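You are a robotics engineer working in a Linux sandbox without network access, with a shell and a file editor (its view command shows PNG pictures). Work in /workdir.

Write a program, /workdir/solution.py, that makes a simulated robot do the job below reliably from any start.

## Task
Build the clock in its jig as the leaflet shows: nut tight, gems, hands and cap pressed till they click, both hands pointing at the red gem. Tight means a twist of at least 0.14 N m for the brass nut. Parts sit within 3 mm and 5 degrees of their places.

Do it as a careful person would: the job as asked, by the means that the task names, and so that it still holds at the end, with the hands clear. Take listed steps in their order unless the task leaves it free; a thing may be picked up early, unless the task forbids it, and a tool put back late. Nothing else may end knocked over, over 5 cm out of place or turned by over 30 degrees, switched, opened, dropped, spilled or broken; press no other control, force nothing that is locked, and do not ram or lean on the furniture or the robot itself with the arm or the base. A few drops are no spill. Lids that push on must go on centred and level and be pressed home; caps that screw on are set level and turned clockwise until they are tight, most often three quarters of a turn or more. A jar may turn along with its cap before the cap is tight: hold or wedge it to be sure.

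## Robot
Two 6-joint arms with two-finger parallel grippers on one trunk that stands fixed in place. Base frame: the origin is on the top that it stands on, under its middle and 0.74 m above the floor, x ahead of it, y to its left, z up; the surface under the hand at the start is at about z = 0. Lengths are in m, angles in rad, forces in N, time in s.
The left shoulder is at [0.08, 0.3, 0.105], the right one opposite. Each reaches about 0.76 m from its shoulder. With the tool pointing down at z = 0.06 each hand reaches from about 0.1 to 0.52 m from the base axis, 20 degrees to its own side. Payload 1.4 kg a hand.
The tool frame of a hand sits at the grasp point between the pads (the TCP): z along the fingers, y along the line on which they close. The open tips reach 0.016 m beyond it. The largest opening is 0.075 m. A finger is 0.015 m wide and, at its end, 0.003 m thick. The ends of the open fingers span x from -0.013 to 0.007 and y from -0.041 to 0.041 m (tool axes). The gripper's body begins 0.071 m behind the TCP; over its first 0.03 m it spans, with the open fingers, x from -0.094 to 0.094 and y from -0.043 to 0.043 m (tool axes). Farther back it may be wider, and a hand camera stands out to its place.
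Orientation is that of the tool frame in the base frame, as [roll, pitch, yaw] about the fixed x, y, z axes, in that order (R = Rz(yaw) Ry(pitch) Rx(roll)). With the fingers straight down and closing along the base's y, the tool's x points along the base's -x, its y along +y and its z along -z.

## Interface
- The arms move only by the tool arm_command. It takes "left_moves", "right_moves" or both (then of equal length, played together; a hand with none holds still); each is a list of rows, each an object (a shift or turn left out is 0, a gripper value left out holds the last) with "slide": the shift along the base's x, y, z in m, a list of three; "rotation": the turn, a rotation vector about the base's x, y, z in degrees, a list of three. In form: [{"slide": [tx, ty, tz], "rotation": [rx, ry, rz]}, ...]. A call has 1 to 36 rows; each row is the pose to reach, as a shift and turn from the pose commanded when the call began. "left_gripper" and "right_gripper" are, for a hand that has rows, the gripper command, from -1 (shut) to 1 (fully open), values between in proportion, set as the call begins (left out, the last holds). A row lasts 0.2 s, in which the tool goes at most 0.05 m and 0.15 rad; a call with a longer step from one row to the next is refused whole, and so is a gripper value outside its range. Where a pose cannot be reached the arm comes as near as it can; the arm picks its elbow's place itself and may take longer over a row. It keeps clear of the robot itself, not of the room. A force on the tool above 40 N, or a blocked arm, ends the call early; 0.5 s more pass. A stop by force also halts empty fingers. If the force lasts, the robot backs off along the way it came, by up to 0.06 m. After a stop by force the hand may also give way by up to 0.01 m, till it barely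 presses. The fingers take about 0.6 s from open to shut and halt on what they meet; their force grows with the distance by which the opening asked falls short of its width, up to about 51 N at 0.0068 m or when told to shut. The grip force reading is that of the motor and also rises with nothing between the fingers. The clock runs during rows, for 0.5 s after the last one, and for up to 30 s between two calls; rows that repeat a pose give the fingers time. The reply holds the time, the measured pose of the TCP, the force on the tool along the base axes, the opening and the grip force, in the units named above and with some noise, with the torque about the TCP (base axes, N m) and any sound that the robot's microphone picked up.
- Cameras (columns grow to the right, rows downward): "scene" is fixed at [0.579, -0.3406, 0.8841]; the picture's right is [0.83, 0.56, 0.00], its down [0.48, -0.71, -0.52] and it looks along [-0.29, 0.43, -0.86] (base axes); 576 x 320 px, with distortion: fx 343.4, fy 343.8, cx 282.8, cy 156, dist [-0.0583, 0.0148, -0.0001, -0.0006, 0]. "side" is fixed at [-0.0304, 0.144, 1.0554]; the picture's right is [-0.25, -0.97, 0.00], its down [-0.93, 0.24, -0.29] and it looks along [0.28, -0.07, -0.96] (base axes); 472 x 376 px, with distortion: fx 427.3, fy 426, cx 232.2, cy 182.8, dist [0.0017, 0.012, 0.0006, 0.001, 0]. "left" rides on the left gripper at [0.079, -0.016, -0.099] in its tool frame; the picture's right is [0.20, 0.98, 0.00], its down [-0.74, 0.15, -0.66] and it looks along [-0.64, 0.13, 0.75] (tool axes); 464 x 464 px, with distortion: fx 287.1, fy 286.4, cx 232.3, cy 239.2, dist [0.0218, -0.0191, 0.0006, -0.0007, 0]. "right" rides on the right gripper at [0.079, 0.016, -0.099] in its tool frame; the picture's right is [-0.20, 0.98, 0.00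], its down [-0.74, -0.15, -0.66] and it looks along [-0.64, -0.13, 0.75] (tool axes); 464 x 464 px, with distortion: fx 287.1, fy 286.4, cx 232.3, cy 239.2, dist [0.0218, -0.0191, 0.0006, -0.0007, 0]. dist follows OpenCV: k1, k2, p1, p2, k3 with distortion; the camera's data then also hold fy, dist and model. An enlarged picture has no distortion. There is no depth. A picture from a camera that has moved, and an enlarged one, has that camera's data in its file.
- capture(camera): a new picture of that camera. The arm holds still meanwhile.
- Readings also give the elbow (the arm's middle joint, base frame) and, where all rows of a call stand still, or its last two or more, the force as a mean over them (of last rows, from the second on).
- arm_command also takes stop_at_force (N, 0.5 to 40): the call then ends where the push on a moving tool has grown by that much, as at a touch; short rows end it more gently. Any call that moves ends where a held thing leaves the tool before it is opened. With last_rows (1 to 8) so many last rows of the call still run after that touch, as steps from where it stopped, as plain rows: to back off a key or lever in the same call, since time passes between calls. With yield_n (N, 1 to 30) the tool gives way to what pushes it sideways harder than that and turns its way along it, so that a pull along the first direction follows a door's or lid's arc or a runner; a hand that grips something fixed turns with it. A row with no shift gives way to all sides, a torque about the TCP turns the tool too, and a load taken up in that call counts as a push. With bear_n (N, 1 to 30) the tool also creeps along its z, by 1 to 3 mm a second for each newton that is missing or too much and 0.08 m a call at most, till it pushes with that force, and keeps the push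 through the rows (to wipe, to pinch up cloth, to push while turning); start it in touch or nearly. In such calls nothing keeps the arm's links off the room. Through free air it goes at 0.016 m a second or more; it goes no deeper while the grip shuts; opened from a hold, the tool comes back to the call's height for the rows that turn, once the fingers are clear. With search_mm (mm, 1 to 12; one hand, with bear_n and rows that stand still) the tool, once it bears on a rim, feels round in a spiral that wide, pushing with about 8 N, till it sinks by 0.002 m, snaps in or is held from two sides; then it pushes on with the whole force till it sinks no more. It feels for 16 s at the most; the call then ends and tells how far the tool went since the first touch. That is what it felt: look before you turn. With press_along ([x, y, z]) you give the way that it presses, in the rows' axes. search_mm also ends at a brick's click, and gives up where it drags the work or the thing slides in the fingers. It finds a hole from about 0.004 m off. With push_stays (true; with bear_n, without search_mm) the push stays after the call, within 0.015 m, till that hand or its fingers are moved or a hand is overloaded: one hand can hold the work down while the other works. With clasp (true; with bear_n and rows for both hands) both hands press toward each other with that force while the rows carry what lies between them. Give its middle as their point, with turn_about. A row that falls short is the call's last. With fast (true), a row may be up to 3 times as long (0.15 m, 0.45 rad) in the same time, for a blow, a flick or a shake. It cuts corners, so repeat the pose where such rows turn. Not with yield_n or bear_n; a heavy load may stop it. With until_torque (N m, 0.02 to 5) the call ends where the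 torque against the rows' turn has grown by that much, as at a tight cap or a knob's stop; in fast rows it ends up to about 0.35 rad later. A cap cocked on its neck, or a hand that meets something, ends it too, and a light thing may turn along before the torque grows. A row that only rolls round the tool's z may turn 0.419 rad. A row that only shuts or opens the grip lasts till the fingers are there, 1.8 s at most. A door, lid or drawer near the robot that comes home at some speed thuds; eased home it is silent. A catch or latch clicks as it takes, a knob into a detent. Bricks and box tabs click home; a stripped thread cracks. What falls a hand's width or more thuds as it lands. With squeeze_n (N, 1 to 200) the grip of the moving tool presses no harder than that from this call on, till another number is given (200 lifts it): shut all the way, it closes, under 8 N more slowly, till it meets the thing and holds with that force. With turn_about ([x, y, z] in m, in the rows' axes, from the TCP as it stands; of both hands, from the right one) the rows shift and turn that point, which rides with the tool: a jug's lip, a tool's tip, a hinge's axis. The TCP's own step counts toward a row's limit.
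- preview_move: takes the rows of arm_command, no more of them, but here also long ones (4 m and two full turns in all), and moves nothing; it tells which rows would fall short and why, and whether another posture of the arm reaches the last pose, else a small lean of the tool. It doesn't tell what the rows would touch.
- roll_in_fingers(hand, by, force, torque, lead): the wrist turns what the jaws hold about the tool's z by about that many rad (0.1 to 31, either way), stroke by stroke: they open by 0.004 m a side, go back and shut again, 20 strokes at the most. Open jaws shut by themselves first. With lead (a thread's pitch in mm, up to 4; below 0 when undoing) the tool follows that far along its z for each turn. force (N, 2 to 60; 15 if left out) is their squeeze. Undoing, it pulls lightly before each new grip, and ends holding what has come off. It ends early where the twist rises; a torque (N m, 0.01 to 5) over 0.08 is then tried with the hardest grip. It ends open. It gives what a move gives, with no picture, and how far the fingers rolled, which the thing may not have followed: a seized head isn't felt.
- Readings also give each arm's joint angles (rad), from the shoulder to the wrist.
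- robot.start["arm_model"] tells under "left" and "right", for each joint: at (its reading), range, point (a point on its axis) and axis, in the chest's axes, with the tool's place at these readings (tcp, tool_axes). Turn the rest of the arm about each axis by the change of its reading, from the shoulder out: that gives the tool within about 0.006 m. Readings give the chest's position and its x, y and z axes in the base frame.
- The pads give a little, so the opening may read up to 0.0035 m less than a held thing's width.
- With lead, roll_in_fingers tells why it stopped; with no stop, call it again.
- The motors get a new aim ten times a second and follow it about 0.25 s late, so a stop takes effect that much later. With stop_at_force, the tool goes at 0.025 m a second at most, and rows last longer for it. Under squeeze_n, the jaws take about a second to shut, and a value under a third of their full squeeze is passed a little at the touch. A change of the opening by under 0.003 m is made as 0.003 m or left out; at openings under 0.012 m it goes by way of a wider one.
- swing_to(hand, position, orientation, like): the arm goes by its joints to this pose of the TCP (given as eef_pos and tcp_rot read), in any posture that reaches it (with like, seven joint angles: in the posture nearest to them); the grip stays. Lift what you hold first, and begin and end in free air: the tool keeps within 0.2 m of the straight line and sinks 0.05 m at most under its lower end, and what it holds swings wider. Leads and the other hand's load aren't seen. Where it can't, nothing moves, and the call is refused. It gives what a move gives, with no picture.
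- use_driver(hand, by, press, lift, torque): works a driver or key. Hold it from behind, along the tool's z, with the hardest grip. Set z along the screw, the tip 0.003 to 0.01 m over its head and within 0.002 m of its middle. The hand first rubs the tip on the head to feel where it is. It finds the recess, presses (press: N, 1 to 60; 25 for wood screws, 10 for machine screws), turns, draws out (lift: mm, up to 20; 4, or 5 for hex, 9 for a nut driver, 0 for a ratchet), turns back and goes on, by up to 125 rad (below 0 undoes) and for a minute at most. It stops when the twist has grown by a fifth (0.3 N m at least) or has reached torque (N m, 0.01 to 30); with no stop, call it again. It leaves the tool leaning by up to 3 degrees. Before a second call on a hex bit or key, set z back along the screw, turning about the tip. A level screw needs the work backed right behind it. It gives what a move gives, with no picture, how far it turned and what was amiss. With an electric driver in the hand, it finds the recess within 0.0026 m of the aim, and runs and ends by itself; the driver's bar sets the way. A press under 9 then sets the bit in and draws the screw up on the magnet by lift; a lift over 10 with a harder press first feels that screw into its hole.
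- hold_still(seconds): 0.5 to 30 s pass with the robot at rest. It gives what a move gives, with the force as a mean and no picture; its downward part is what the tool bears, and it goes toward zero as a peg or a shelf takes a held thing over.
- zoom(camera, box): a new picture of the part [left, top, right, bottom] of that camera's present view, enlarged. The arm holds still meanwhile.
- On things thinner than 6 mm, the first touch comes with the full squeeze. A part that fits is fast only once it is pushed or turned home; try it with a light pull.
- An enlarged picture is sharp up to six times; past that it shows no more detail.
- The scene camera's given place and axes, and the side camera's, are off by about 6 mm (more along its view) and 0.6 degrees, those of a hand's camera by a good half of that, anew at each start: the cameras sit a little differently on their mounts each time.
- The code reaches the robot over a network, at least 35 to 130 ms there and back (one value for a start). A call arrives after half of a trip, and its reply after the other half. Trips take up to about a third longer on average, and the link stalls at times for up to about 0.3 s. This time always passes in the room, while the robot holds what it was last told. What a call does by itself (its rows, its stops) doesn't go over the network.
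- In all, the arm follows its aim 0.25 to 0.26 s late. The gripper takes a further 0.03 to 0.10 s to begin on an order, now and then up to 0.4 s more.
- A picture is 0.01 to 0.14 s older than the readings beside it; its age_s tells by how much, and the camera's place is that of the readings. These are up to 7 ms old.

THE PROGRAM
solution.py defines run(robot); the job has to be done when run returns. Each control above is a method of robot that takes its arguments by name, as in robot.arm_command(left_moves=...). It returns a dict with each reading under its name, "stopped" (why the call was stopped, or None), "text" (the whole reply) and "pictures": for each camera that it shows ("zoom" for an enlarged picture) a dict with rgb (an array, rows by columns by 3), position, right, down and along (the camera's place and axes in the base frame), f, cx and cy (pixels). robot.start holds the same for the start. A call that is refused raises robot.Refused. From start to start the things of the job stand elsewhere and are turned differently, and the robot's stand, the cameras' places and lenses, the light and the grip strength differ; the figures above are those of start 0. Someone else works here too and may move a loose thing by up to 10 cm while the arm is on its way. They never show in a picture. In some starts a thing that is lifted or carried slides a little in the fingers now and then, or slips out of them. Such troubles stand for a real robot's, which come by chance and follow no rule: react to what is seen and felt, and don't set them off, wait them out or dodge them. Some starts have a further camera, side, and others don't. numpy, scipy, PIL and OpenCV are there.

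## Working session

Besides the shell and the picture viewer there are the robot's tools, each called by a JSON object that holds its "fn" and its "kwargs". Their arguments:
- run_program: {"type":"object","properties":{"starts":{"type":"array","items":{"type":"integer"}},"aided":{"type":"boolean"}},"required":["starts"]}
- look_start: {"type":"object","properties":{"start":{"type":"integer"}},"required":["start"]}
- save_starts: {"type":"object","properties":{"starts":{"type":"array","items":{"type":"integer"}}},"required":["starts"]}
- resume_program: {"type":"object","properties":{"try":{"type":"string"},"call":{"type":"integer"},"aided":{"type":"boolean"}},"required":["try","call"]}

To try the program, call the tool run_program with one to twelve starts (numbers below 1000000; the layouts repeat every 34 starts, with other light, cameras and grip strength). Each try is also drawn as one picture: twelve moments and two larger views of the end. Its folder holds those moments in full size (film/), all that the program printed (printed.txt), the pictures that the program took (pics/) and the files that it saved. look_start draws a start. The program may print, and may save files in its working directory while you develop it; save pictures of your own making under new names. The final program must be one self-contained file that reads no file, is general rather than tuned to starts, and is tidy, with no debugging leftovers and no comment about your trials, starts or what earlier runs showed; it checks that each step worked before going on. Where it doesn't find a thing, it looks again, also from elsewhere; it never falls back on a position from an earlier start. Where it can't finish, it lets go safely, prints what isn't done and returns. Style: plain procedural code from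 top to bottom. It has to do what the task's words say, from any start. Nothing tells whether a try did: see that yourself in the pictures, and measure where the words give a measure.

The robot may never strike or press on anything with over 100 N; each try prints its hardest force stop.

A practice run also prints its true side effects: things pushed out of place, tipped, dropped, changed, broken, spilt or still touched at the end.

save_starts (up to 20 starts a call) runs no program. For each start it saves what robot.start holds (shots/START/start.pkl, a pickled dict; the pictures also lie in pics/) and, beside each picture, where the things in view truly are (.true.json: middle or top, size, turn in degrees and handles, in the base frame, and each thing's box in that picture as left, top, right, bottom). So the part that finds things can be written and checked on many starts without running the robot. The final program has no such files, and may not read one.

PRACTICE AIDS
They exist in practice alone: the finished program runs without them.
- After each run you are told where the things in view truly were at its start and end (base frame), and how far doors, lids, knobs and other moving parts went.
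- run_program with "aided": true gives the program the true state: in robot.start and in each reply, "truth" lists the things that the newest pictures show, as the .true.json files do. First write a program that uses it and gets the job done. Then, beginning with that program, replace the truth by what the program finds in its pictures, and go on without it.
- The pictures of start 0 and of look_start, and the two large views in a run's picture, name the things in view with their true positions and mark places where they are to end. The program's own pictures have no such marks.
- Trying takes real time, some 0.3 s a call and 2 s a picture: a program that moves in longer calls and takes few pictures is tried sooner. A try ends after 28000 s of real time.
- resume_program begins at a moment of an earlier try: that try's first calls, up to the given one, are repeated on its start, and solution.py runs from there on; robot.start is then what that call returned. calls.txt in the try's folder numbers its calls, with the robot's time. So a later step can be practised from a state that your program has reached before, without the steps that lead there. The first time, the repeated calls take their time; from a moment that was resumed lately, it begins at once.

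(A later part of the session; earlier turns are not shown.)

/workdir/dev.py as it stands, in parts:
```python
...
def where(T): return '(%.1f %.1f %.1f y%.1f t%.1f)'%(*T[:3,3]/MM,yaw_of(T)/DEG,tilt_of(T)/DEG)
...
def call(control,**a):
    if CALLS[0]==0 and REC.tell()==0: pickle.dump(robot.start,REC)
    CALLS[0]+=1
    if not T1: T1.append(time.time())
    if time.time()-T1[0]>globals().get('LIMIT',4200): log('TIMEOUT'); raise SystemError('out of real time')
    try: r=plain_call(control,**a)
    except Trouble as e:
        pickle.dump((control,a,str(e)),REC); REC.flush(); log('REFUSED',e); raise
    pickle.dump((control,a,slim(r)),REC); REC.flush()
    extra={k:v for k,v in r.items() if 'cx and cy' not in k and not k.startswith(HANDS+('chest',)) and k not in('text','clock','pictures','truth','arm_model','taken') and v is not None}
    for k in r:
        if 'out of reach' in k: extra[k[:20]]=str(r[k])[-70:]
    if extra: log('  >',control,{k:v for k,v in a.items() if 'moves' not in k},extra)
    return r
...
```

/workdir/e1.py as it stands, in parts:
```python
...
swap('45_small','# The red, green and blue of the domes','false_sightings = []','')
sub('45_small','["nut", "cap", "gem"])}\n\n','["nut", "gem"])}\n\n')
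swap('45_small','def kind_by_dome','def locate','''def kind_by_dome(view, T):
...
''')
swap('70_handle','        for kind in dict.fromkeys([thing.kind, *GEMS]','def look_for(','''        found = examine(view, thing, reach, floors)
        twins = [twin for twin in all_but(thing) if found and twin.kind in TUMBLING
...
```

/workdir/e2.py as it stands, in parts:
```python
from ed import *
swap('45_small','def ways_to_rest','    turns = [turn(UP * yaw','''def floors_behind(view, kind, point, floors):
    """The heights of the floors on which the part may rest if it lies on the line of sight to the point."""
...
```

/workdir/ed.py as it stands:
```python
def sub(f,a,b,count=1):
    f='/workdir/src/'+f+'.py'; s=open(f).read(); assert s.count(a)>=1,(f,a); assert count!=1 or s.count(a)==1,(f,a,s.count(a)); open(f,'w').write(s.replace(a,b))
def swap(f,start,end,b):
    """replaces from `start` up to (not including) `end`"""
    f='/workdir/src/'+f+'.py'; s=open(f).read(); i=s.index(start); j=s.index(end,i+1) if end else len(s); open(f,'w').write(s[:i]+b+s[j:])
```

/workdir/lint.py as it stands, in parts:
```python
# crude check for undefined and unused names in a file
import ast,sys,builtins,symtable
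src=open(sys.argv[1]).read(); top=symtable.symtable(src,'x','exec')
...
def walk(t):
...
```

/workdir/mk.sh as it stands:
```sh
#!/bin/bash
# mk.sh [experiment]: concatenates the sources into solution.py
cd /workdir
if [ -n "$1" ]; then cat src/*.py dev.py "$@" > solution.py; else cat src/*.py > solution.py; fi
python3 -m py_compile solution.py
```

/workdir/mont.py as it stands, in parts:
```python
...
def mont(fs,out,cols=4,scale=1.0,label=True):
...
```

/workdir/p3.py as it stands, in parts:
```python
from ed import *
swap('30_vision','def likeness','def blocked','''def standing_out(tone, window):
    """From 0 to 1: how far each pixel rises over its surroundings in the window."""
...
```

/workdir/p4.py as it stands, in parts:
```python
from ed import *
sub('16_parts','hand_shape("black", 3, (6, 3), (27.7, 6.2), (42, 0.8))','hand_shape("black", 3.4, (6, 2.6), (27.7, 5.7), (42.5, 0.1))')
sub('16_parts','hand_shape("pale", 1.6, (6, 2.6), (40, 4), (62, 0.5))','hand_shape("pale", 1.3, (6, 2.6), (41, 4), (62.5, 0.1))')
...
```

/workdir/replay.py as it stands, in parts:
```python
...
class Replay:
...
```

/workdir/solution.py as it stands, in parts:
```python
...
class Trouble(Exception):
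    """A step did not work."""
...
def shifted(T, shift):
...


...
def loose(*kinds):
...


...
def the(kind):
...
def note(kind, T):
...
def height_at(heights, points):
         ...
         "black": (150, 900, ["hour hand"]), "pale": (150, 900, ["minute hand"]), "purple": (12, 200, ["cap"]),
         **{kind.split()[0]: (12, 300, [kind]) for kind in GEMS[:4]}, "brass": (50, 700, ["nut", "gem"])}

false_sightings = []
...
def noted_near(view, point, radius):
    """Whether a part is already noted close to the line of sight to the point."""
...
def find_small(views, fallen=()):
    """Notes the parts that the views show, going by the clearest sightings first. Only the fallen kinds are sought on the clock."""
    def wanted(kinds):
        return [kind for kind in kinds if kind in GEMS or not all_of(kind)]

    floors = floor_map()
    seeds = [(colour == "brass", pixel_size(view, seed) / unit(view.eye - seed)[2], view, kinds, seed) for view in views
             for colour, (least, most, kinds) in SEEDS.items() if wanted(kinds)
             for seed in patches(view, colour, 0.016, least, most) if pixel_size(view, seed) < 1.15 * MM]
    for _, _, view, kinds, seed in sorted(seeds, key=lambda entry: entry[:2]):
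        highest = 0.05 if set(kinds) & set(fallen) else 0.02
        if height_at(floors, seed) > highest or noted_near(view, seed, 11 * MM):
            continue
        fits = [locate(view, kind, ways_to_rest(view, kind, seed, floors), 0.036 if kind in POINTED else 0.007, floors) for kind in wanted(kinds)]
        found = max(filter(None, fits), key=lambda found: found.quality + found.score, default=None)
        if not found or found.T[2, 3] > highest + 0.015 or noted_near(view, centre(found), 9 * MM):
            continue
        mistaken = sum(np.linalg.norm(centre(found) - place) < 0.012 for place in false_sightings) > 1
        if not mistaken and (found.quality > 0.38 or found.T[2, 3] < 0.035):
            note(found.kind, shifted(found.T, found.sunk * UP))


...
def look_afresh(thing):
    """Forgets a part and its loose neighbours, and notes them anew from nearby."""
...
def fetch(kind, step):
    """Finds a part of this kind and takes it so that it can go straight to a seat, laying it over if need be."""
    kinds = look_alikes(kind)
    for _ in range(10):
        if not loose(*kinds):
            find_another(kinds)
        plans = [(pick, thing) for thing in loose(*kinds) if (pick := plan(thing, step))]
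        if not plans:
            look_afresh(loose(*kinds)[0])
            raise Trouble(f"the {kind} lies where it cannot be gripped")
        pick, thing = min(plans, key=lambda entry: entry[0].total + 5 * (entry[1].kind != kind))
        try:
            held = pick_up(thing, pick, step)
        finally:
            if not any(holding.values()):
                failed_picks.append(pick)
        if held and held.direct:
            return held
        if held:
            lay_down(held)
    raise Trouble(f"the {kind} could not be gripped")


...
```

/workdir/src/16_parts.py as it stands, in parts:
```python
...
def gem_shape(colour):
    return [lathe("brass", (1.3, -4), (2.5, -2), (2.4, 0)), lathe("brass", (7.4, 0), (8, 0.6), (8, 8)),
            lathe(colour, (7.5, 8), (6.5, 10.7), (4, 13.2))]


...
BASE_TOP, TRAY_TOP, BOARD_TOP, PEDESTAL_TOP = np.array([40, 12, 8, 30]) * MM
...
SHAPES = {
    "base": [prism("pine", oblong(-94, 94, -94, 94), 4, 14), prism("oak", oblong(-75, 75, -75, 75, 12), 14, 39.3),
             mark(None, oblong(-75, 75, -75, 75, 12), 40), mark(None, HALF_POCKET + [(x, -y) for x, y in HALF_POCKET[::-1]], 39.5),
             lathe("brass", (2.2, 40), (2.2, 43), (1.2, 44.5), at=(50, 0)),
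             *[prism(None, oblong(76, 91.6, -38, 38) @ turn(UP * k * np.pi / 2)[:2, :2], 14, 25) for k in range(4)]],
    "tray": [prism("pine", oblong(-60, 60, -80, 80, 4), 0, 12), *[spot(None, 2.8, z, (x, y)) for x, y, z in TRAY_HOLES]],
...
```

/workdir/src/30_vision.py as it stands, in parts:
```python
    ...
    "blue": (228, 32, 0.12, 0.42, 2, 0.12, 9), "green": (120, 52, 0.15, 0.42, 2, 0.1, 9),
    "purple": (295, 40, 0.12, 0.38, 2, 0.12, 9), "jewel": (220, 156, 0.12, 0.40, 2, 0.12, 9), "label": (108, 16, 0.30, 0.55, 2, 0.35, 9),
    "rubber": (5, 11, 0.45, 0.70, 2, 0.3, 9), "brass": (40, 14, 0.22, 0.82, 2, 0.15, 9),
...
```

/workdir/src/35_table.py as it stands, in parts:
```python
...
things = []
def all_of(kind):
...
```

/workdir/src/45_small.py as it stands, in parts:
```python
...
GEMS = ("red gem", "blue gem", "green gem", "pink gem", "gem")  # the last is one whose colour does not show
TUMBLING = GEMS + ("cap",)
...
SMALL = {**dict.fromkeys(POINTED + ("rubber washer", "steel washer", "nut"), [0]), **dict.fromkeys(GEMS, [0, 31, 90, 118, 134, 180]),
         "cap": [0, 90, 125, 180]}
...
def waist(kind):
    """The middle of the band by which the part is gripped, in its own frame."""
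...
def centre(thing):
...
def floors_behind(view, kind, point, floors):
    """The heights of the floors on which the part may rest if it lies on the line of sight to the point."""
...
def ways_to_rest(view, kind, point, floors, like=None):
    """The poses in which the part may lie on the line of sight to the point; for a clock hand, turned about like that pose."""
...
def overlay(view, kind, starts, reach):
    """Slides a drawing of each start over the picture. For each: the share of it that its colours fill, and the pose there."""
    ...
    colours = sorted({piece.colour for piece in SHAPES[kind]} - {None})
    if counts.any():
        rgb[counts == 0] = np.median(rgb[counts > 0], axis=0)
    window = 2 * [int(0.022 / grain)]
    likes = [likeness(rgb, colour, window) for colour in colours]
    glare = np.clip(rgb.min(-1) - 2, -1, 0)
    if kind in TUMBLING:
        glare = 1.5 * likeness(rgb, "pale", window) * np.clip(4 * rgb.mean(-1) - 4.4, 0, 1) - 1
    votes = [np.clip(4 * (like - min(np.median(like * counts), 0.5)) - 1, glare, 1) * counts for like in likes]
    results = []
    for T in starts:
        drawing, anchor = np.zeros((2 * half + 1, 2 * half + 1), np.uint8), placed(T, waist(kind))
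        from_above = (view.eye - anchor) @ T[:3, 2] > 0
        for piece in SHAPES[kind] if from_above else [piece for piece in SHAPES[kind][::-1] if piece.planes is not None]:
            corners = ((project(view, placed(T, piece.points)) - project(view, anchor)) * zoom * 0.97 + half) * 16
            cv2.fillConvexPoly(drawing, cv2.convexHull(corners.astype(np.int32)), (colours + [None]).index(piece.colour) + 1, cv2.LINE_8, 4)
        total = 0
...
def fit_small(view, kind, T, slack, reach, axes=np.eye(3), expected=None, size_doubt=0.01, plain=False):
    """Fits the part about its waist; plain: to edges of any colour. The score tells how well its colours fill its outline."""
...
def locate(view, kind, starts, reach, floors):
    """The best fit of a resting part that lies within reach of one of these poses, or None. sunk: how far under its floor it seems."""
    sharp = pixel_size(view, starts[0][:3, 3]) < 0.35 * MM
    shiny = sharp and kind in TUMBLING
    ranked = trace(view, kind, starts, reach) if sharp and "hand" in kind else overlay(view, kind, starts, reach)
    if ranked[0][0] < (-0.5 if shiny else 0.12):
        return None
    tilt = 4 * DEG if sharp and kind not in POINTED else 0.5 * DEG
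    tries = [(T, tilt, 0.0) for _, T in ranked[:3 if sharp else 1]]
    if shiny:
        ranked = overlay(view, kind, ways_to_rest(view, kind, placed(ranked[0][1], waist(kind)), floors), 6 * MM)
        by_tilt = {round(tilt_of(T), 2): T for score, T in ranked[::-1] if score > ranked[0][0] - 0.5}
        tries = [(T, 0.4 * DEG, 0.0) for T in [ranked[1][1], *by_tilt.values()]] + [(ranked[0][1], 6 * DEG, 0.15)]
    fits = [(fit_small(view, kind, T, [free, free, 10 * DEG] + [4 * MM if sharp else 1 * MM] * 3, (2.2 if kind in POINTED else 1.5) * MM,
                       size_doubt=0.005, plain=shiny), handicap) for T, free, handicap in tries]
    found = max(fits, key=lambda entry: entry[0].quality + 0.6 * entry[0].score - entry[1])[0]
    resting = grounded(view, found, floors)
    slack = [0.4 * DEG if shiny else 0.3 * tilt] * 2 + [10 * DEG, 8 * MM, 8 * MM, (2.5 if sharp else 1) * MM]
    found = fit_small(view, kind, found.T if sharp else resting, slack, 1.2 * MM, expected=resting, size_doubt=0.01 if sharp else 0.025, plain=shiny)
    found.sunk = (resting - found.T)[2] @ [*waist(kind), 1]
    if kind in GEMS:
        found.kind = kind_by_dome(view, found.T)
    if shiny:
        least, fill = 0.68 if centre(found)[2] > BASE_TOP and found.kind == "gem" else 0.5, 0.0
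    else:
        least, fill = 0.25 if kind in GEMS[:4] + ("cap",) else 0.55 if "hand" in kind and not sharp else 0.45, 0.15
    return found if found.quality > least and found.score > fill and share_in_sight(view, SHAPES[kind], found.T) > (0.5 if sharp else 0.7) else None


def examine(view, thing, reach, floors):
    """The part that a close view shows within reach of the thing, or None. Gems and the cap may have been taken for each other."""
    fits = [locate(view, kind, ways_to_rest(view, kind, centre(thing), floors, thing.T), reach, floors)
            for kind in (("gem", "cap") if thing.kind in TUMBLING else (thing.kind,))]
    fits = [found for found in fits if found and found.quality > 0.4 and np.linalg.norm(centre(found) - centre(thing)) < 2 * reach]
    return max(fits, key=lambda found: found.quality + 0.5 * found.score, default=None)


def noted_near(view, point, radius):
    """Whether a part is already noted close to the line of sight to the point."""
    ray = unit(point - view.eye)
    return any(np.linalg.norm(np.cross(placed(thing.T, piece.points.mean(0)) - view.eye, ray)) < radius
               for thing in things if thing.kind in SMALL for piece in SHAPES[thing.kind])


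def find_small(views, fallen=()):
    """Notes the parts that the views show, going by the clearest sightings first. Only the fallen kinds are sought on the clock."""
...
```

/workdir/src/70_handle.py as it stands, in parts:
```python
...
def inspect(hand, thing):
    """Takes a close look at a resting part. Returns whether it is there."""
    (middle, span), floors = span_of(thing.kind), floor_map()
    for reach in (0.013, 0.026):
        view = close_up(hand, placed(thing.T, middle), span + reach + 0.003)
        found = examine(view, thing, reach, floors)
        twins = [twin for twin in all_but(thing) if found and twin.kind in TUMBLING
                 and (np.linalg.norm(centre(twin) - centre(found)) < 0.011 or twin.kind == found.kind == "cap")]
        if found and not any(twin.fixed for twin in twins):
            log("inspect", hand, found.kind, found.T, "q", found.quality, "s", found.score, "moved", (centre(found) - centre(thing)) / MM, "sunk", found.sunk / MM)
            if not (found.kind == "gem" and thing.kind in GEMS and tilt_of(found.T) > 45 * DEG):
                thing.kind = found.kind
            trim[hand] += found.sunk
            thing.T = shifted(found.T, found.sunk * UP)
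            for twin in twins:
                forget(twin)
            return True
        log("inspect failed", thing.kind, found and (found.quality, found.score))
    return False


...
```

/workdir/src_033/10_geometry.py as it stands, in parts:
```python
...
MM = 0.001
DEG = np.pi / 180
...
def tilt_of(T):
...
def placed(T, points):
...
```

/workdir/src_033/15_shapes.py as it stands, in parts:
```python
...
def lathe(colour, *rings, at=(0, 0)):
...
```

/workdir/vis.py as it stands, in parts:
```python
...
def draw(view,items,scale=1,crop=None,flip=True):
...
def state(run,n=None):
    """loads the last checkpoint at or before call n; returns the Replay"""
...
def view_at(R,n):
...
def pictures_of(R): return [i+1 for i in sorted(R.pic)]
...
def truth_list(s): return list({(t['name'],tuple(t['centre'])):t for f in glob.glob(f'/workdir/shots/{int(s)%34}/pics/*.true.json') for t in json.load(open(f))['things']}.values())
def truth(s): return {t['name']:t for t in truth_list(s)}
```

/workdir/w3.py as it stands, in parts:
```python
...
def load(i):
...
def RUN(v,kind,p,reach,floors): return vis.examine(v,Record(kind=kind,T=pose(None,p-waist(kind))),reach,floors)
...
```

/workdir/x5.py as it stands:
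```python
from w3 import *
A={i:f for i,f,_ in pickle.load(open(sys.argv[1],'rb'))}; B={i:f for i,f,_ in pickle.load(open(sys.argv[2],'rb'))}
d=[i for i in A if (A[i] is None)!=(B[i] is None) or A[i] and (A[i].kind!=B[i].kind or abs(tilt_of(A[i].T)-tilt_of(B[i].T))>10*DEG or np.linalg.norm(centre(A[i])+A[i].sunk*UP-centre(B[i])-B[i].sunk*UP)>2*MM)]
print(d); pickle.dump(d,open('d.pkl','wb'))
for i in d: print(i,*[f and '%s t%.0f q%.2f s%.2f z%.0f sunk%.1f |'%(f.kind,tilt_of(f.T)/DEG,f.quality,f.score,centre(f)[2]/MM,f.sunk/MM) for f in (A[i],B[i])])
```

View /workdir/v/a.png

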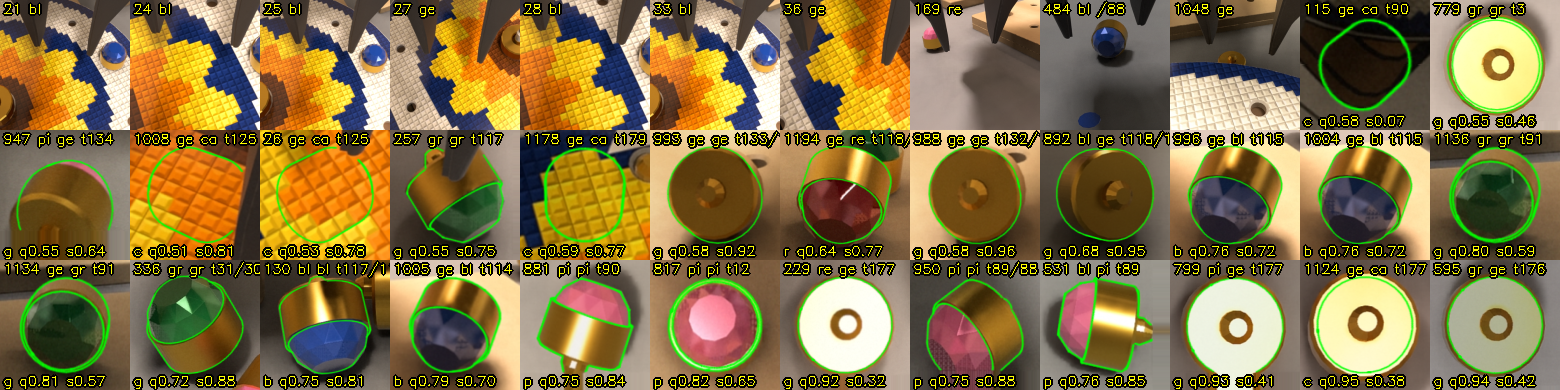

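```bash
cd /workdir && cat > e3.py <<'E'
from ed import *
sub('16_parts','''lathe("brass", (7.4, 0), (8, 0.6), (8, 8)),
''','''lathe("brass", (7.4, 0), (7.4, 0.1)), lathe("brass", (7.4, 0), (8, 0.6), (8, 8)),
''')
sub('45_small','> BASE_TOP and found.kind == "gem" else','> BASE_TOP and found.kind not in GEMS[:4] else')
swap('45_small','def examine','def noted_near','''def examine(view, thing, reach, floors):
    """The part that a close view shows within reach of the thing, or None. Gems and the cap may have been taken for each other."""
    kinds = [thing.kind] if thing.kind not in TUMBLING else ["gem"] if all_of("cap") and thing.kind != "cap" else ["gem", "cap"]
    fits = [locate(view, kind, ways_to_rest(view, kind, centre(thing), floors, thing.T), reach, floors) for kind in kinds]
    fits = [found for found in fits if found and found.quality > 0.4 and np.linalg.norm(centre(found) - centre(thing)) < reach + 0.025]
    return max(fits, key=lambda found: found.quality + 0.5 * found.score - 20 * abs(found.sunk), default=None)


''')
sub('70_handle','''if found and twin.kind in TUMBLING
                 and (np.linalg.norm(centre(twin) - centre(found)) < 0.011 or twin.kind == found.kind == "cap")]''','''if found and twin.kind in TUMBLING and np.linalg.norm(centre(twin) - centre(found)) < 0.011]''')
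E
python3 e3.py; cat > x3.py <<'E'
from w3 import *
for i in eval(sys.argv[1]):
    o,v,floors,p,reach=load(i)
    r=overlay(v,'gem',ways_to_rest(v,'gem',p,floors),reach); q=placed(r[0][1],waist('gem'))
    r2=overlay(v,'gem',ways_to_rest(v,'gem',q,floors),0.006)
    print(i,q/MM,floors_behind(v,'gem',q,floors),[(round(float(s),2),round(tilt_of(T)/DEG),round(placed(T,waist('gem'))[2]/MM)) for s,T in r2[:6]])
    by={round(tilt_of(T),2):T for s,T in r2[::-1]}
    print('  ',[(round(t/DEG),round(f.quality,2),round(float(f.score),2),round(centre(f)[2]/MM)) for t,T in by.items() for f in [fit_small(v,'gem',T,[.4*DEG]*2+[10*DEG]+[4*MM]*3,1.5*MM,size_doubt=.005,plain=True)]])
    f=RUN(v,'gem',p,reach,floors); print('  ->',f and (f.kind,where(f.T),round(f.quality,2),round(f.sunk/MM,1)))
E
python3 x3.py "(989,994,1133,1135,1124,799,779,595,229)"; grep -h "inspect " runs/03[13]_start*/log.txt | grep -v failed | sed 's/.*inspect \(left\|right\) \([a-z]*\).*sunk /\2 /' | python3 -c "
import sys,numpy as np,collections
d=collections.defaultdict(list)
for l in sys.stdin:
    k,v=l.split(); d['gem' if k in('red','blue','green','pink') else k].append(float(v))
for k,v in d.items(): print(k,len(v),np.percentile(v,[0,2,10,50,90,98,100]).round(1))"
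```

```text
989 [287.68  65.67   7.31] [np.float32(0.012)] [(0.61, 118, 19), (0.61, 134, 20), (0.61, 118, 19), (0.61, 134, 20), (0.61, 134, 20), (0.6, 118, 19)]
   [(90, 0.19, -0.43, 19), (31, 0.26, -0.34, 26), (118, 0.2, -0.29, 21), (0, 0.27, -0.38, 29), (134, 0.19, -0.54, 19), (180, 0.16, -0.45, 17)]
  -> None
994 [287.23  65.72   6.87] [np.float32(0.012)] [(0.6, 118, 19), (0.6, 134, 20), (0.6, 118, 20), (0.6, 134, 20), (0.58, 134, 20), (0.58, 134, 20)]
   [(90, 0.18, -0.47, 18), (31, 0.28, -0.34, 26), (118, 0.18, -0.37, 20), (0, 0.3, -0.35, 25), (134, 0.18, -0.04, 20), (180, 0.17, -0.46, 19)]
  -> None
1133 [313.66  22.25  20.05] [np.float32(0.0), np.float32(0.012)] [(0.72, 90, 20), (0.61, 90, 20), (0.58, 90, 21), (0.5, 31, 16), (0.44, 31, 16), (0.44, 90, 10)]
   [(134, 0.43, 0.16, 24), (118, 0.4, 0.35, 21), (90, 0.79, 0.58, 21), (180, 0.39, -0.44, 14), (31, 0.46, 0.37, 15), (0, 0.42, -0.0, 14)]
  -> None
1135 [312.23  22.72  21.66] [np.float32(0.012)] [(0.62, 90, 20), (0.54, 90, 20), (0.52, 90, 20), (0.39, 31, 16), (0.39, 118, 23), (0.38, 31, 16)]
   [(118, 0.43, 0.36, 24), (134, 0.45, 0.17, 19), (90, 0.79, 0.61, 21), (180, 0.41, -0.58, 25), (31, 0.48, 0.37, 15), (0, 0.38, -0.02, 12)]
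  -> None
1124 [ 256.19 -178.05    8.95] [np.float32(0.0)] [(0.49, 180, 9), (0.47, 134, 9), (0.47, 134, 9), (0.47, 134, 9), (0.47, 134, 9), (0.46, 134, 9)]
   [(31, 0.51, 0.3, -4), (90, 0.37, 0.45, 2), (118, 0.5, 0.39, -5), (0, 0.54, 0.23, -1), (134, 0.53, 0.4, -6), (180, 0.57, 0.41, -4)]
  -> ('cap', '(255.1 -179.1 22.6 y179.3 t176.5)', 0.95, np.float64(-10.5))
799 [198.17 -28.84   6.59] [np.float32(0.0)] [(0.47, 134, 8), (0.47, 134, 8), (0.47, 134, 8), (0.47, 134, 8), (0.46, 134, 8), (0.46, 134, 8)]
   [(31, 0.52, 0.13, -4), (0, 0.53, 0.11, 1), (90, 0.33, 0.37, 3), (118, 0.42, 0.37, -6), (134, 0.54, 0.41, 1), (180, 0.88, 0.49, 10)]
  -> ('gem', '(199.5 -33.4 14.1 y165.3 t177.1)', 0.91, np.float64(-0.8))
779 [127.    13.85   5.64] [np.float32(0.0)] [(0.47, 0, 7), (0.4, 31, 7), (0.4, 31, 7), (0.39, 31, 7), (0.39, 31, 7), (0.38, 31, 7)]
   [(118, 0.46, 0.09, 0), (134, 0.54, 0.01, -2), (90, 0.36, 0.25, 7), (180, 0.58, 0.04, 0), (31, 0.48, 0.39, -4), (0, 0.62, 0.47, 4)]
  -> ('green gem', '(123.6 13.3 2.0 y-9.6 t2.3)', 0.65, np.float64(2.0))
595 [174.68 -23.99   6.73] [np.float32(0.0)] [(0.47, 180, 9), (0.45, 134, 9), (0.45, 134, 9), (0.44, 134, 9), (0.44, 134, 9), (0.44, 134, 9)]
   [(31, 0.47, 0.23, -6), (90, 0.35, 0.39, 5), (0, 0.88, 0.32, 8), (118, 0.5, 0.39, -4), (134, 0.53, 0.38, -4), (180, 0.86, 0.52, 10)]
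  -> ('gem', '(171.9 -23.0 13.9 y-177.6 t176.8)', 0.89, np.float64(-0.6))
229 [152.79   2.21   6.62] [np.float32(0.0)] [(0.35, 134, 8), (0.35, 134, 8), (0.34, 134, 8), (0.34, 134, 8), (0.34, 134, 8), (0.34, 180, 8)]
   [(31, 0.42, 0.13, -3), (0, 0.54, 0.08, 4), (90, 0.35, 0.26, 6), (118, 0.4, 0.31, -3), (134, 0.49, 0.3, 1), (180, 0.76, 0.37, 15)]
  -> ('gem', '(154.5 -1.9 17.3 y-179.4 t177.3)', 0.76, np.float64(-4.0))
movement 28 [-1.4 -1.2 -1.   0.2  0.8  1.1  1.2]
rubber 22 [-2.  -1.3 -0.2  0.4  1.2  1.3  1.4]
steel 22 [0.4 0.6 0.9 1.4 1.9 2.1 2.1]
nut 26 [-0.5  0.4  1.8  2.7  3.5  3.6  3.7]
gem 292 [-3.6 -2.1 -1.2 -0.1  1.2  2.6  4.3]
hour 9 [-0.8 -0.7 -0.3  0.9  2.2  2.9  3.1]
minute 14 [0.  0.1 0.3 1.3 2.6 3.5 3.7]
cap 10 [-1.  -0.9 -0.7  0.2  3.4  5.5  6.1]
```

```bash
cd /workdir && cat > e4.py <<'E'
from ed import *
sub('30_vision','"jewel": (220, 156,','"jewel": (230, 146,')
sub('45_small','''    fits = [found for found in fits if found and found.quality > 0.4 and np.linalg.norm(centre(found) - centre(thing)) < reach + 0.025]
    return max(fits, key=lambda found: found.quality + 0.5 * found.score - 20 * abs(found.sunk), default=None)''',
'''    return max((found for found in fits if found and found.quality > 0.4), key=lambda found: found.quality + 0.5 * found.score, default=None)''')
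sub('45_small','''    if kind in GEMS:
        found.kind = kind_by_dome''','''    if shiny and abs(found.sunk) > 5 * MM:
        found.T, found.sunk, found.quality = resting, 0.0, found.quality - 0.15
    if kind in GEMS:
        found.kind = kind_by_dome''')
E
python3 e4.py; cat > x4.py <<'E'
from w3 import *
ims=[]
o,v,floors,p,reach=load(989)
r=overlay(v,'gem',ways_to_rest(v,'gem',p,floors),reach); q=placed(r[0][1],waist('gem'))
r2=overlay(v,'gem',ways_to_rest(v,'gem',q,floors),0.006)
print(v.K,v.rgb.shape,v.gap)
for s,T in r2[:2]:
    f=fit_small(v,'gem',T,[.4*DEG]*2+[10*DEG]+[4*MM]*3,1.5*MM,size_doubt=.005,plain=True)
    for X in (T,f.T): ims.append(cv2.resize(draw(v,[(SHAPES['gem'],X)]),(380,380)))
mont(ims,'v/a.png',4)
E
python3 x4.py
```

```text
[[1280.9    0.   237.5]
 [   0.  1280.9  531.7]
 [   0.     0.     1. ]] (464, 464, 3) 0.0306
```

View /workdir/v/a.png

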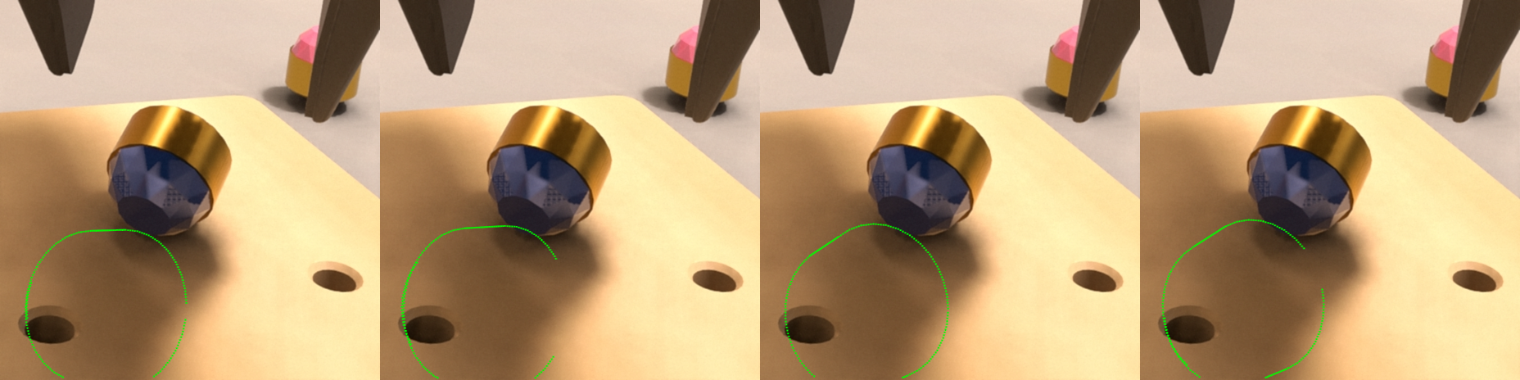

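```bash
cd /workdir && python3 - <<'E'
from ed import *
sub('45_small','min(np.median(like * counts), 0.5)','min(np.percentile(like * counts, 72 if reach and kind in TUMBLING else 50), 0.5)')
E
python3 x3.py "(989,994)"; (time python3 w3.py res4.pkl "pickle.load(open('ids.pkl','rb'))") 2>&1 | head -3; python3 x5.py res3.pkl res4.pkl | cut -c1-150;  python3 w6.py res4.pkl "i in pickle.load(open('d.pkl','rb'))" 130
```

```text
989 [279.09  64.8   24.06] [np.float32(0.012)] [(0.57, 118, 21), (0.44, 134, 24), (0.43, 118, 21), (0.39, 118, 21), (0.35, 134, 23), (0.33, 134, 23)]
   [(31, 0.22, -0.14, 22), (0, 0.25, -0.27, 21), (90, 0.46, 0.36, 19), (134, 0.5, 0.68, 12), (118, 0.67, 0.69, 18), (180, 0.19, -0.17, 26)]
  -> ('gem', '(271.1 51.4 20.1 y-137.4 t117.4)', 0.69, np.float64(2.7))
994 [279.43  64.83  24.16] [np.float32(0.012)] [(0.57, 118, 21), (0.4, 118, 21), (0.4, 134, 23), (0.38, 118, 22), (0.32, 134, 23), (0.31, 90, 18)]
   [(31, 0.35, 0.0, 12), (0, 0.17, -0.32, 27), (134, 0.46, 0.6, 15), (118, 0.69, 0.68, 18), (90, 0.45, 0.34, 19), (180, 0.28, -0.03, 24)]
  -> ('gem', '(271.6 51.0 20.6 y-137.7 t117.5)', 0.71, np.float64(2.2))
543 99 none; mean time 1.0959712883824582

real	5m0.909s
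[26, 114, 396, 465, 484, 647, 779, 817, 842, 900, 924, 947, 988, 989, 990, 993, 994, 995, 996, 997, 998, 999, 1001, 1004, 1005, 1006, 1007, 1008, 1009
26 cap t125 q0.53 s0.78 z51 sunk1.2 | None
114 None cap t90 q0.61 s0.41 z5 sunk1.2 |
396 red gem t90 q0.76 s0.85 z8 sunk0.2 | gem t90 q0.76 s0.85 z8 sunk0.2 |
465 None pink gem t136 q0.73 s0.84 z9 sunk0.2 |
484 None blue gem t90 q0.69 s0.83 z8 sunk0.4 |
647 cap t91 q0.54 s0.86 z10 sunk-3.3 | gem t89 q0.80 s0.80 z8 sunk-0.0 |
779 green gem t3 q0.55 s0.46 z4 sunk3.6 | gem t134 q0.56 s0.08 z6 sunk3.5 |
817 pink gem t12 q0.82 s0.65 z16 sunk-0.2 | pink gem t1 q0.80 s0.64 z17 sunk-1.0 |
842 pink gem t90 q0.67 s0.90 z8 sunk-0.1 | blue gem t91 q0.67 s0.91 z8 sunk-0.2 |
900 green gem t3 q0.65 s0.79 z-1 sunk8.8 | green gem t5 q0.52 s0.84 z8 sunk0.0 |
924 None pink gem t31 q0.71 s0.85 z7 sunk0.8 |
947 gem t134 q0.55 s0.64 z3 sunk6.2 | None
988 gem t132 q0.58 s0.96 z19 sunk2.8 | gem t117 q0.65 s0.94 z21 sunk-0.0 |
989 None gem t117 q0.69 s0.68 z18 sunk2.7 |
990 None blue gem t118 q0.71 s0.71 z18 sunk3.1 |
993 gem t133 q0.58 s0.92 z20 sunk1.5 | gem t118 q0.69 s0.94 z21 sunk-0.0 |
994 None gem t117 q0.71 s0.68 z19 sunk2.2 |
995 None gem t118 q0.73 s0.67 z19 sunk2.3 |
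996 blue gem t115 q0.76 s0.72 z20 sunk0.6 | blue gem t118 q0.67 s0.70 z18 sunk2.5 |
997 gem t118 q0.70 s0.93 z21 sunk-0.0 | gem t117 q0.54 s0.94 z22 sunk-1.3 |
998 None gem t118 q0.68 s0.66 z19 sunk2.4 |
999 None gem t118 q0.74 s0.65 z18 sunk2.5 |
1001 None gem t118 q0.70 s0.66 z17 sunk3.7 |
1004 blue gem t115 q0.76 s0.72 z21 sunk0.3 | blue gem t118 q0.67 s0.69 z19 sunk2.3 |
1005 blue gem t114 q0.79 s0.70 z21 sunk0.3 | blue gem t118 q0.69 s0.70 z18 sunk2.6 |
1006 None gem t118 q0.72 s0.65 z18 sunk2.5 |
1007 None gem t118 q0.76 s0.68 z18 sunk2.7 |
1008 cap t125 q0.51 s0.81 z54 sunk-2.5 | None
1009 cap t179 q0.59 s0.78 z51 sunk0.0 | None
1014 None gem t118 q0.68 s0.67 z18 sunk2.6 |
1015 None gem t118 q0.72 s0.67 z18 sunk2.9 |
1046 None gem t179 q0.75 s0.43 z11 sunk-1.9 |
1051 green gem t120 q0.67 s0.94 z22 sunk-0.9 | gem t120 q0.66 s0.86 z23 sunk-1.8 |
1116 gem t178 q0.96 s0.40 z1 sunk8.5 | None
1126 gem t178 q0.97 s0.41 z0 sunk8.8 | cap t179 q0.83 s0.39 z8 sunk0.0 |
1127 gem t178 q0.97 s0.40 z1 sunk8.7 | None
1133 None green gem t91 q0.78 s0.44 z21 sunk-0.6 |
1135 None green gem t91 q0.80 s0.45 z21 sunk-1.2 |
1140 green gem t90 q0.77 s0.59 z21 sunk-1.1 | None
1157 None green gem t1 q0.78 s0.83 z9 sunk-1.1 |
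1177 cap t179 q0.52 s0.76 z51 sunk2.0 | None
1178 cap t179 q0.59 s0.77 z51 sunk2.0 | None
1193 red gem t118 q0.78 s0.92 z21 sunk-0.3 | gem t117 q0.76 s0.91 z23 sunk-1.8 |
43
```

View /workdir/v/a.png

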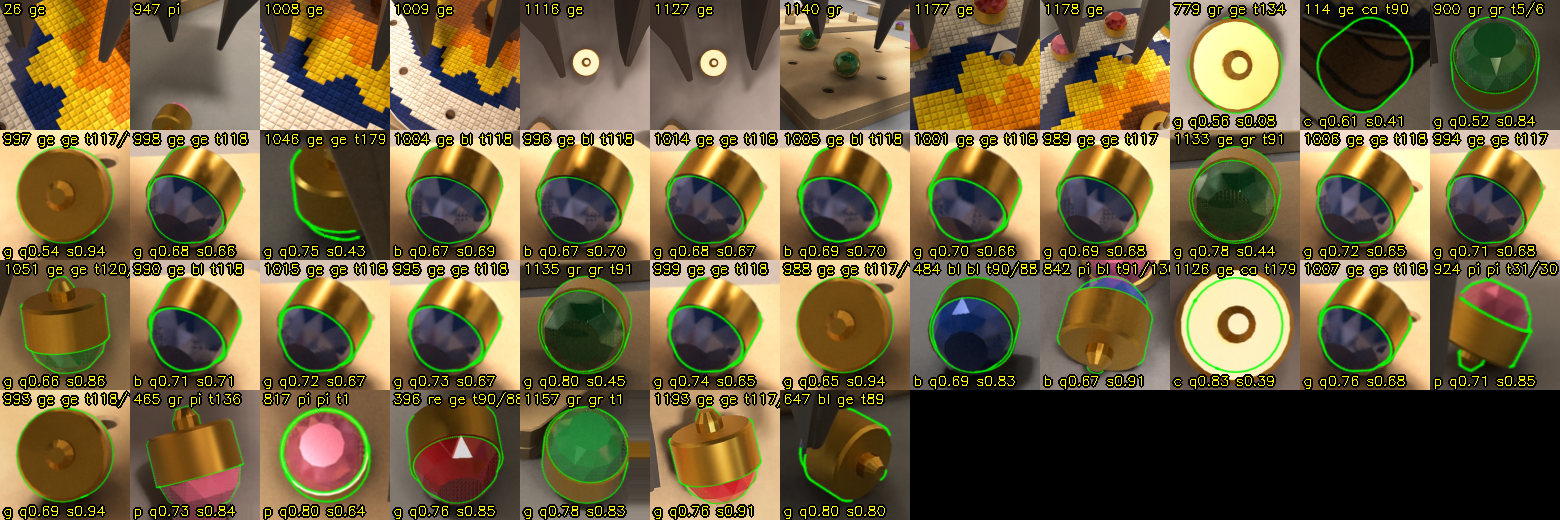

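```bash
cd /workdir && python3 - <<'E'
from ed import *
sub('16_parts','lathe("brass", (7.4, 0), (7.4, 0.1)), ','')
E
python3 x3.py "(1140,1116,1126,1127,779,799,229)"
```

```text
1140 [274.13  48.65  41.11] [np.float32(0.012)] [(0.34, 134, 15), (0.3, 134, 16), (0.3, 134, 16), (0.26, 134, 16), (0.23, 118, 15), (0.23, 118, 15)]
   [(31, 0.3, 0.05, 23), (134, 0.38, 0.38, 17), (118, 0.41, 0.44, 14), (90, 0.27, 0.17, 15), (0, 0.21, -0.02, 21), (180, 0.24, 0.14, 21)]
  -> None
1116 [ 256.61 -176.08    9.53] [np.float32(0.0)] [(0.46, 134, 9), (0.46, 134, 9), (0.46, 134, 9), (0.46, 134, 9), (0.45, 134, 9), (0.45, 134, 9)]
   [(31, 0.49, 0.14, -6), (0, 0.58, 0.1, 0), (90, 0.4, 0.31, 11), (118, 0.48, 0.38, -7), (134, 0.55, 0.39, -3), (180, 0.94, 0.38, -4)]
  -> ('gem', '(256.6 -176.1 13.3 y179.8 t178.4)', 0.81, 0.0)
1126 [ 256.21 -176.29    9.06] [np.float32(0.0)] [(0.48, 134, 9), (0.47, 134, 9), (0.47, 134, 9), (0.47, 134, 9), (0.47, 134, 9), (0.46, 134, 9)]
   [(31, 0.49, 0.12, -7), (0, 0.59, 0.09, -1), (90, 0.39, 0.33, 8), (118, 0.47, 0.39, -8), (134, 0.48, 0.42, -8), (180, 0.96, 0.39, -3)]
  -> ('gem', '(256.5 -176.3 13.3 y172.8 t178.8)', 0.82, 0.0)
1127 [ 256.14 -176.35    9.32] [np.float32(0.0)] [(0.48, 134, 9), (0.47, 134, 9), (0.47, 134, 9), (0.47, 134, 9), (0.47, 134, 9), (0.46, 134, 9)]
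   [(31, 0.5, 0.13, -7), (0, 0.59, 0.1, 0), (90, 0.41, 0.33, 6), (118, 0.5, 0.38, -6), (134, 0.61, 0.39, -3), (180, 0.96, 0.39, -3)]
  -> ('gem', '(256.5 -176.4 13.3 y177.1 t178.8)', 0.82, 0.0)
779 [126.87  14.35   6.54] [np.float32(0.0)] [(0.1, 134, 9), (0.09, 134, 9), (0.09, 134, 9), (0.09, 134, 9), (0.09, 134, 9), (0.09, 134, 9)]
   [(31, 0.44, -0.19, -4), (0, 0.62, -0.19, 3), (90, 0.42, -0.0, 8), (118, 0.49, 0.05, -6), (134, 0.58, 0.05, -4), (180, 0.82, -0.0, -1)]
  -> None
799 [198.17 -28.84   6.59] [np.float32(0.0)] [(0.47, 134, 8), (0.47, 134, 8), (0.47, 134, 8), (0.47, 134, 8), (0.46, 134, 8), (0.46, 180, 8)]
   [(31, 0.52, 0.13, -5), (0, 0.55, 0.1, 0), (90, 0.38, 0.34, 9), (118, 0.44, 0.36, -7), (134, 0.61, 0.42, 1), (180, 0.87, 0.39, -2)]
  -> ('gem', '(199.8 -33.4 13.3 y176.9 t178.2)', 0.78, 0.0)
229 [152.79   2.21   6.62] [np.float32(0.0)] [(0.35, 134, 8), (0.34, 134, 8), (0.34, 134, 8), (0.34, 134, 8), (0.34, 134, 8), (0.34, 180, 8)]
   [(31, 0.43, 0.12, -4), (0, 0.54, 0.08, 3), (90, 0.38, 0.27, 5), (118, 0.43, 0.3, -3), (134, 0.51, 0.33, -1), (180, 0.78, 0.35, 8)]
  -> ('gem', '(155.2 -1.3 9.0 y-175.3 t177.4)', 0.92, np.float64(4.3))
```

```bash
cd /workdir && cat > x6.py <<'E'
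from vis import *
import vis,multiprocessing as mp,collections
cv2.setNumThreads(1)
def one(run):
    R=Replay(run); n0=min(int(f.split('_')[-1][:-4]) for f in glob.glob(R.dir+'/state_*.pkl')); R=state(run,n0)
    old=[t for t in things if t.kind in SMALL]; things[:]=[t for t in things if t.kind not in SMALL]
    views=[view_at(R,n) for n in pictures_of(R) if n<=n0]; t0=time.time()
    find_small(views); new=[t for t in things if t.kind in SMALL]
    c=collections.Counter(t.kind for t in new); want=dict(zip(GEMS,(1,3,4,4,0)),**{k:1 for k in SMALL if k not in GEMS})
    s=run+' %.0fs '%(time.time()-t0)+str({k:c[k]-n for k,n in want.items() if c[k]!=n})
    for t in old:
        m=[u for u in new if np.linalg.norm(centre(u)-centre(t))<0.012]
        if not m: s+='\n   lost %s %s'%(t.kind,where(t.T))
        elif m[0].kind!=t.kind or abs(tilt_of(m[0].T)-tilt_of(t.T))>40*DEG: s+='\n   %s t%.0f -> %s %s'%(t.kind,tilt_of(t.T)/DEG,m[0].kind,where(m[0].T))
    for u in new:
        if not any(np.linalg.norm(centre(u)-centre(t))<0.012 for t in old): s+='\n   new %s %s'%(u.kind,where(u.T))
    return s
runs=['031_start%d'%s for s in (0,1,2,6,19,20,27)]+['032_start%d'%s for s in (7,8,12,29,32)]+['033_start%d'%s for s in (3,4,9,10,14,15,16,17,25,28,30,31)]
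with mp.Pool(2,maxtasksperchild=1) as P:
    for s in P.imap(one,runs): print(s,flush=True)
E
time python3 x6.py
```

```text
031_start0 42s {'gem': 1}
   new gem (568.2 -72.9 10.8 y-114.9 t118.0)
031_start1 28s {'movement': -1}
031_start2 39s {'blue gem': -1, 'movement': -1, 'hour hand': -1}
031_start6 30s {'gem': 2}
   new gem (577.4 93.4 12.1 y-165.1 t134.0)
   new gem (597.1 137.3 8.0 y-141.6 t90.0)
031_start19 23s {'movement': -1}
031_start20 31s {'gem': 2, 'movement': -1}
   new gem (604.2 -60.8 10.8 y-116.7 t118.0)
   new gem (608.9 -77.6 10.8 y-156.3 t118.0)
031_start27 31s {}
032_start7 45s {'movement': -1, 'hour hand': -1}
032_start8 21s {'blue gem': -1, 'pink gem': -1, 'gem': 1, 'movement': -1}
   new gem (611.2 152.2 10.8 y-119.2 t118.0)
032_start12 41s {}
032_start29 30s {'blue gem': -1}
032_start32 17s {'gem': 1}
   new gem (602.8 151.9 10.8 y-119.8 t118.0)
033_start3 23s {'movement': -1, 'cap': -1}
   lost cap (407.1 -172.0 9.9 y118.0 t125.0)
033_start4 23s {'red gem': -1, 'gem': 1}
033_start9 35s {'blue gem': 1, 'gem': 3}
   gem t118 -> blue gem (514.7 146.1 12.1 y-62.8 t134.1)
   new gem (521.4 113.2 10.8 y23.0 t118.0)
   new gem (517.4 111.4 30.8 y-179.6 t118.0)
   new gem (528.0 77.7 12.1 y158.4 t134.0)
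033_start10 24s {'blue gem': -1, 'pink gem': -1, 'gem': 1}
033_start14 27s {'blue gem': -2, 'pink gem': -1, 'gem': 2, 'movement': -1}
033_start15 32s {'blue gem': -1, 'green gem': -1, 'pink gem': -1, 'gem': 1}
033_start16 26s {'gem': 1}
   gem t134 -> pink gem (238.2 58.6 8.0 y-110.2 t89.9)
   new gem (581.0 -26.4 10.8 y-153.6 t118.0)
033_start17 23s {'green gem': -1, 'pink gem': -1}
033_start25 30s {'red gem': -1, 'gem': 1}
   red gem t90 -> gem (175.8 -14.0 8.0 y-0.8 t89.8)
033_start28 21s {'green gem': -1, 'pink gem': -1, 'gem': 2}
033_start30 22s {'pink gem': -1}
033_start31 27s {'movement': -1}
real	5m58.239s
user	10m58.668s
sys	0m31.807s
```

```bash
cd /workdir && cat > x7.py <<'E'
from vis import *
import collections
d=collections.defaultdict(list)
for s in range(34):
    L=truth_list(s); T=truth(s)
    b=[t for t in L if 'jig' in t['name'] or 'base' in t['name']]
    if s==0: print([t['name'] for t in L])
    if not b: continue
    for t in L: d['gem' if 'gem' in t['name'] and 'tray' not in t['name'] else t['name']].append(np.array(t['centre'])-b[0]['centre'])
for k,v in d.items(): v=np.array(v)*1000; print(k,len(v),'x',v[:,0].min().round(),v[:,0].max().round(),'y',v[:,1].min().round(),v[:,1].max().round())
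E
python3 x7.py
```

```text
['clock movement', 'rubber washer', 'clock dial', 'steel washer', 'brass nut', 'hour hand', 'minute hand', 'centre cap', 'green gem', 'pink gem', 'blue gem', 'green gem', 'pink gem', 'blue gem', 'green gem', 'pink gem']
```

```bash
cd /workdir && cat > x7.py <<'E'
from vis import *
import collections
off=[0,0,100,100,100,200,200,100,200,0,200,0,0,0,0,200,50,200,0,-100,0,100,50,100,0,100,100,0,50,100,100,50,200,100]
d=collections.defaultdict(list)
for s in range(34):
    for t in truth_list(s): d['gem' if 'gem' in t['name'] and 'tray' not in t['name'] else t['name']].append(np.array(t['centre'])-[.336,.13+off[s]/1000,0])
for k,v in d.items(): v=np.array(v)*1000; print(k,len(v),'x',v[:,0].min().round(),v[:,0].max().round(),'y',v[:,1].min().round(),v[:,1].max().round())
E
python3 x7.py
```

```text
clock movement 34 x -209.0 161.0 y -64.0 260.0
rubber washer 34 x 55.0 103.0 y -224.0 -141.0
clock dial 34 x -40.0 95.0 y 195.0 302.0
steel washer 34 x 57.0 107.0 y -273.0 -191.0
brass nut 34 x 60.0 127.0 y -323.0 -241.0
hour hand 34 x 116.0 163.0 y -232.0 -155.0
minute hand 34 x 120.0 191.0 y -342.0 -265.0
centre cap 32 x 16.0 127.0 y -409.0 -295.0
gem 274 x -301.0 133.0 y -415.0 35.0
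```

```bash
cd /workdir && cat > e5.py <<'E'
from ed import *
sub('45_small','["nut", "gem"])}','["nut", "cap", "gem"])}')
sub('45_small','for _, _, view, kinds, seed in sorted(seeds','for only_brass, _, view, kinds, seed in sorted(seeds')
sub('45_small','''        if height_at(floors, seed) > highest or noted_near(view, seed, 11 * MM):''','''        by_leaflet = only_brass and seed[0] > the("base").T[0, 3] + 0.16
        if by_leaflet or height_at(floors, seed) > highest or noted_near(view, seed, 11 * MM):''')
sub('45_small','note(found.kind, shifted(','note("gem" if only_brass and found.kind == "cap" else found.kind, shifted(')
sub('70_handle','''            look_afresh(loose(*kinds)[0])
            raise Trouble(f"the {kind} lies where it cannot be gripped")
''','''            false_sightings.append(centre(loose(*kinds)[0]))
            look_afresh(loose(*kinds)[0])
            continue
''')
E
python3 e5.py; ./mk.sh none.py && python3 lint.py solution.py; rm -rf src_034; cp -r src src_034
```

```text
undefined BLOB in resume
unused globals ['_', 'go_on']
```

```bash
cd /workdir && sed -i "s/get('LIMIT',4200)/get('LIMIT',5400)/" dev.py && ./mk.sh none.py && tail -5 solution.py
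```

```text
def run(r):
    try: plain_run(r)
    except Exception as e:
        log('CRASH',traceback.format_exc()); print('CRASH',repr(e)[:200],NAME)
```

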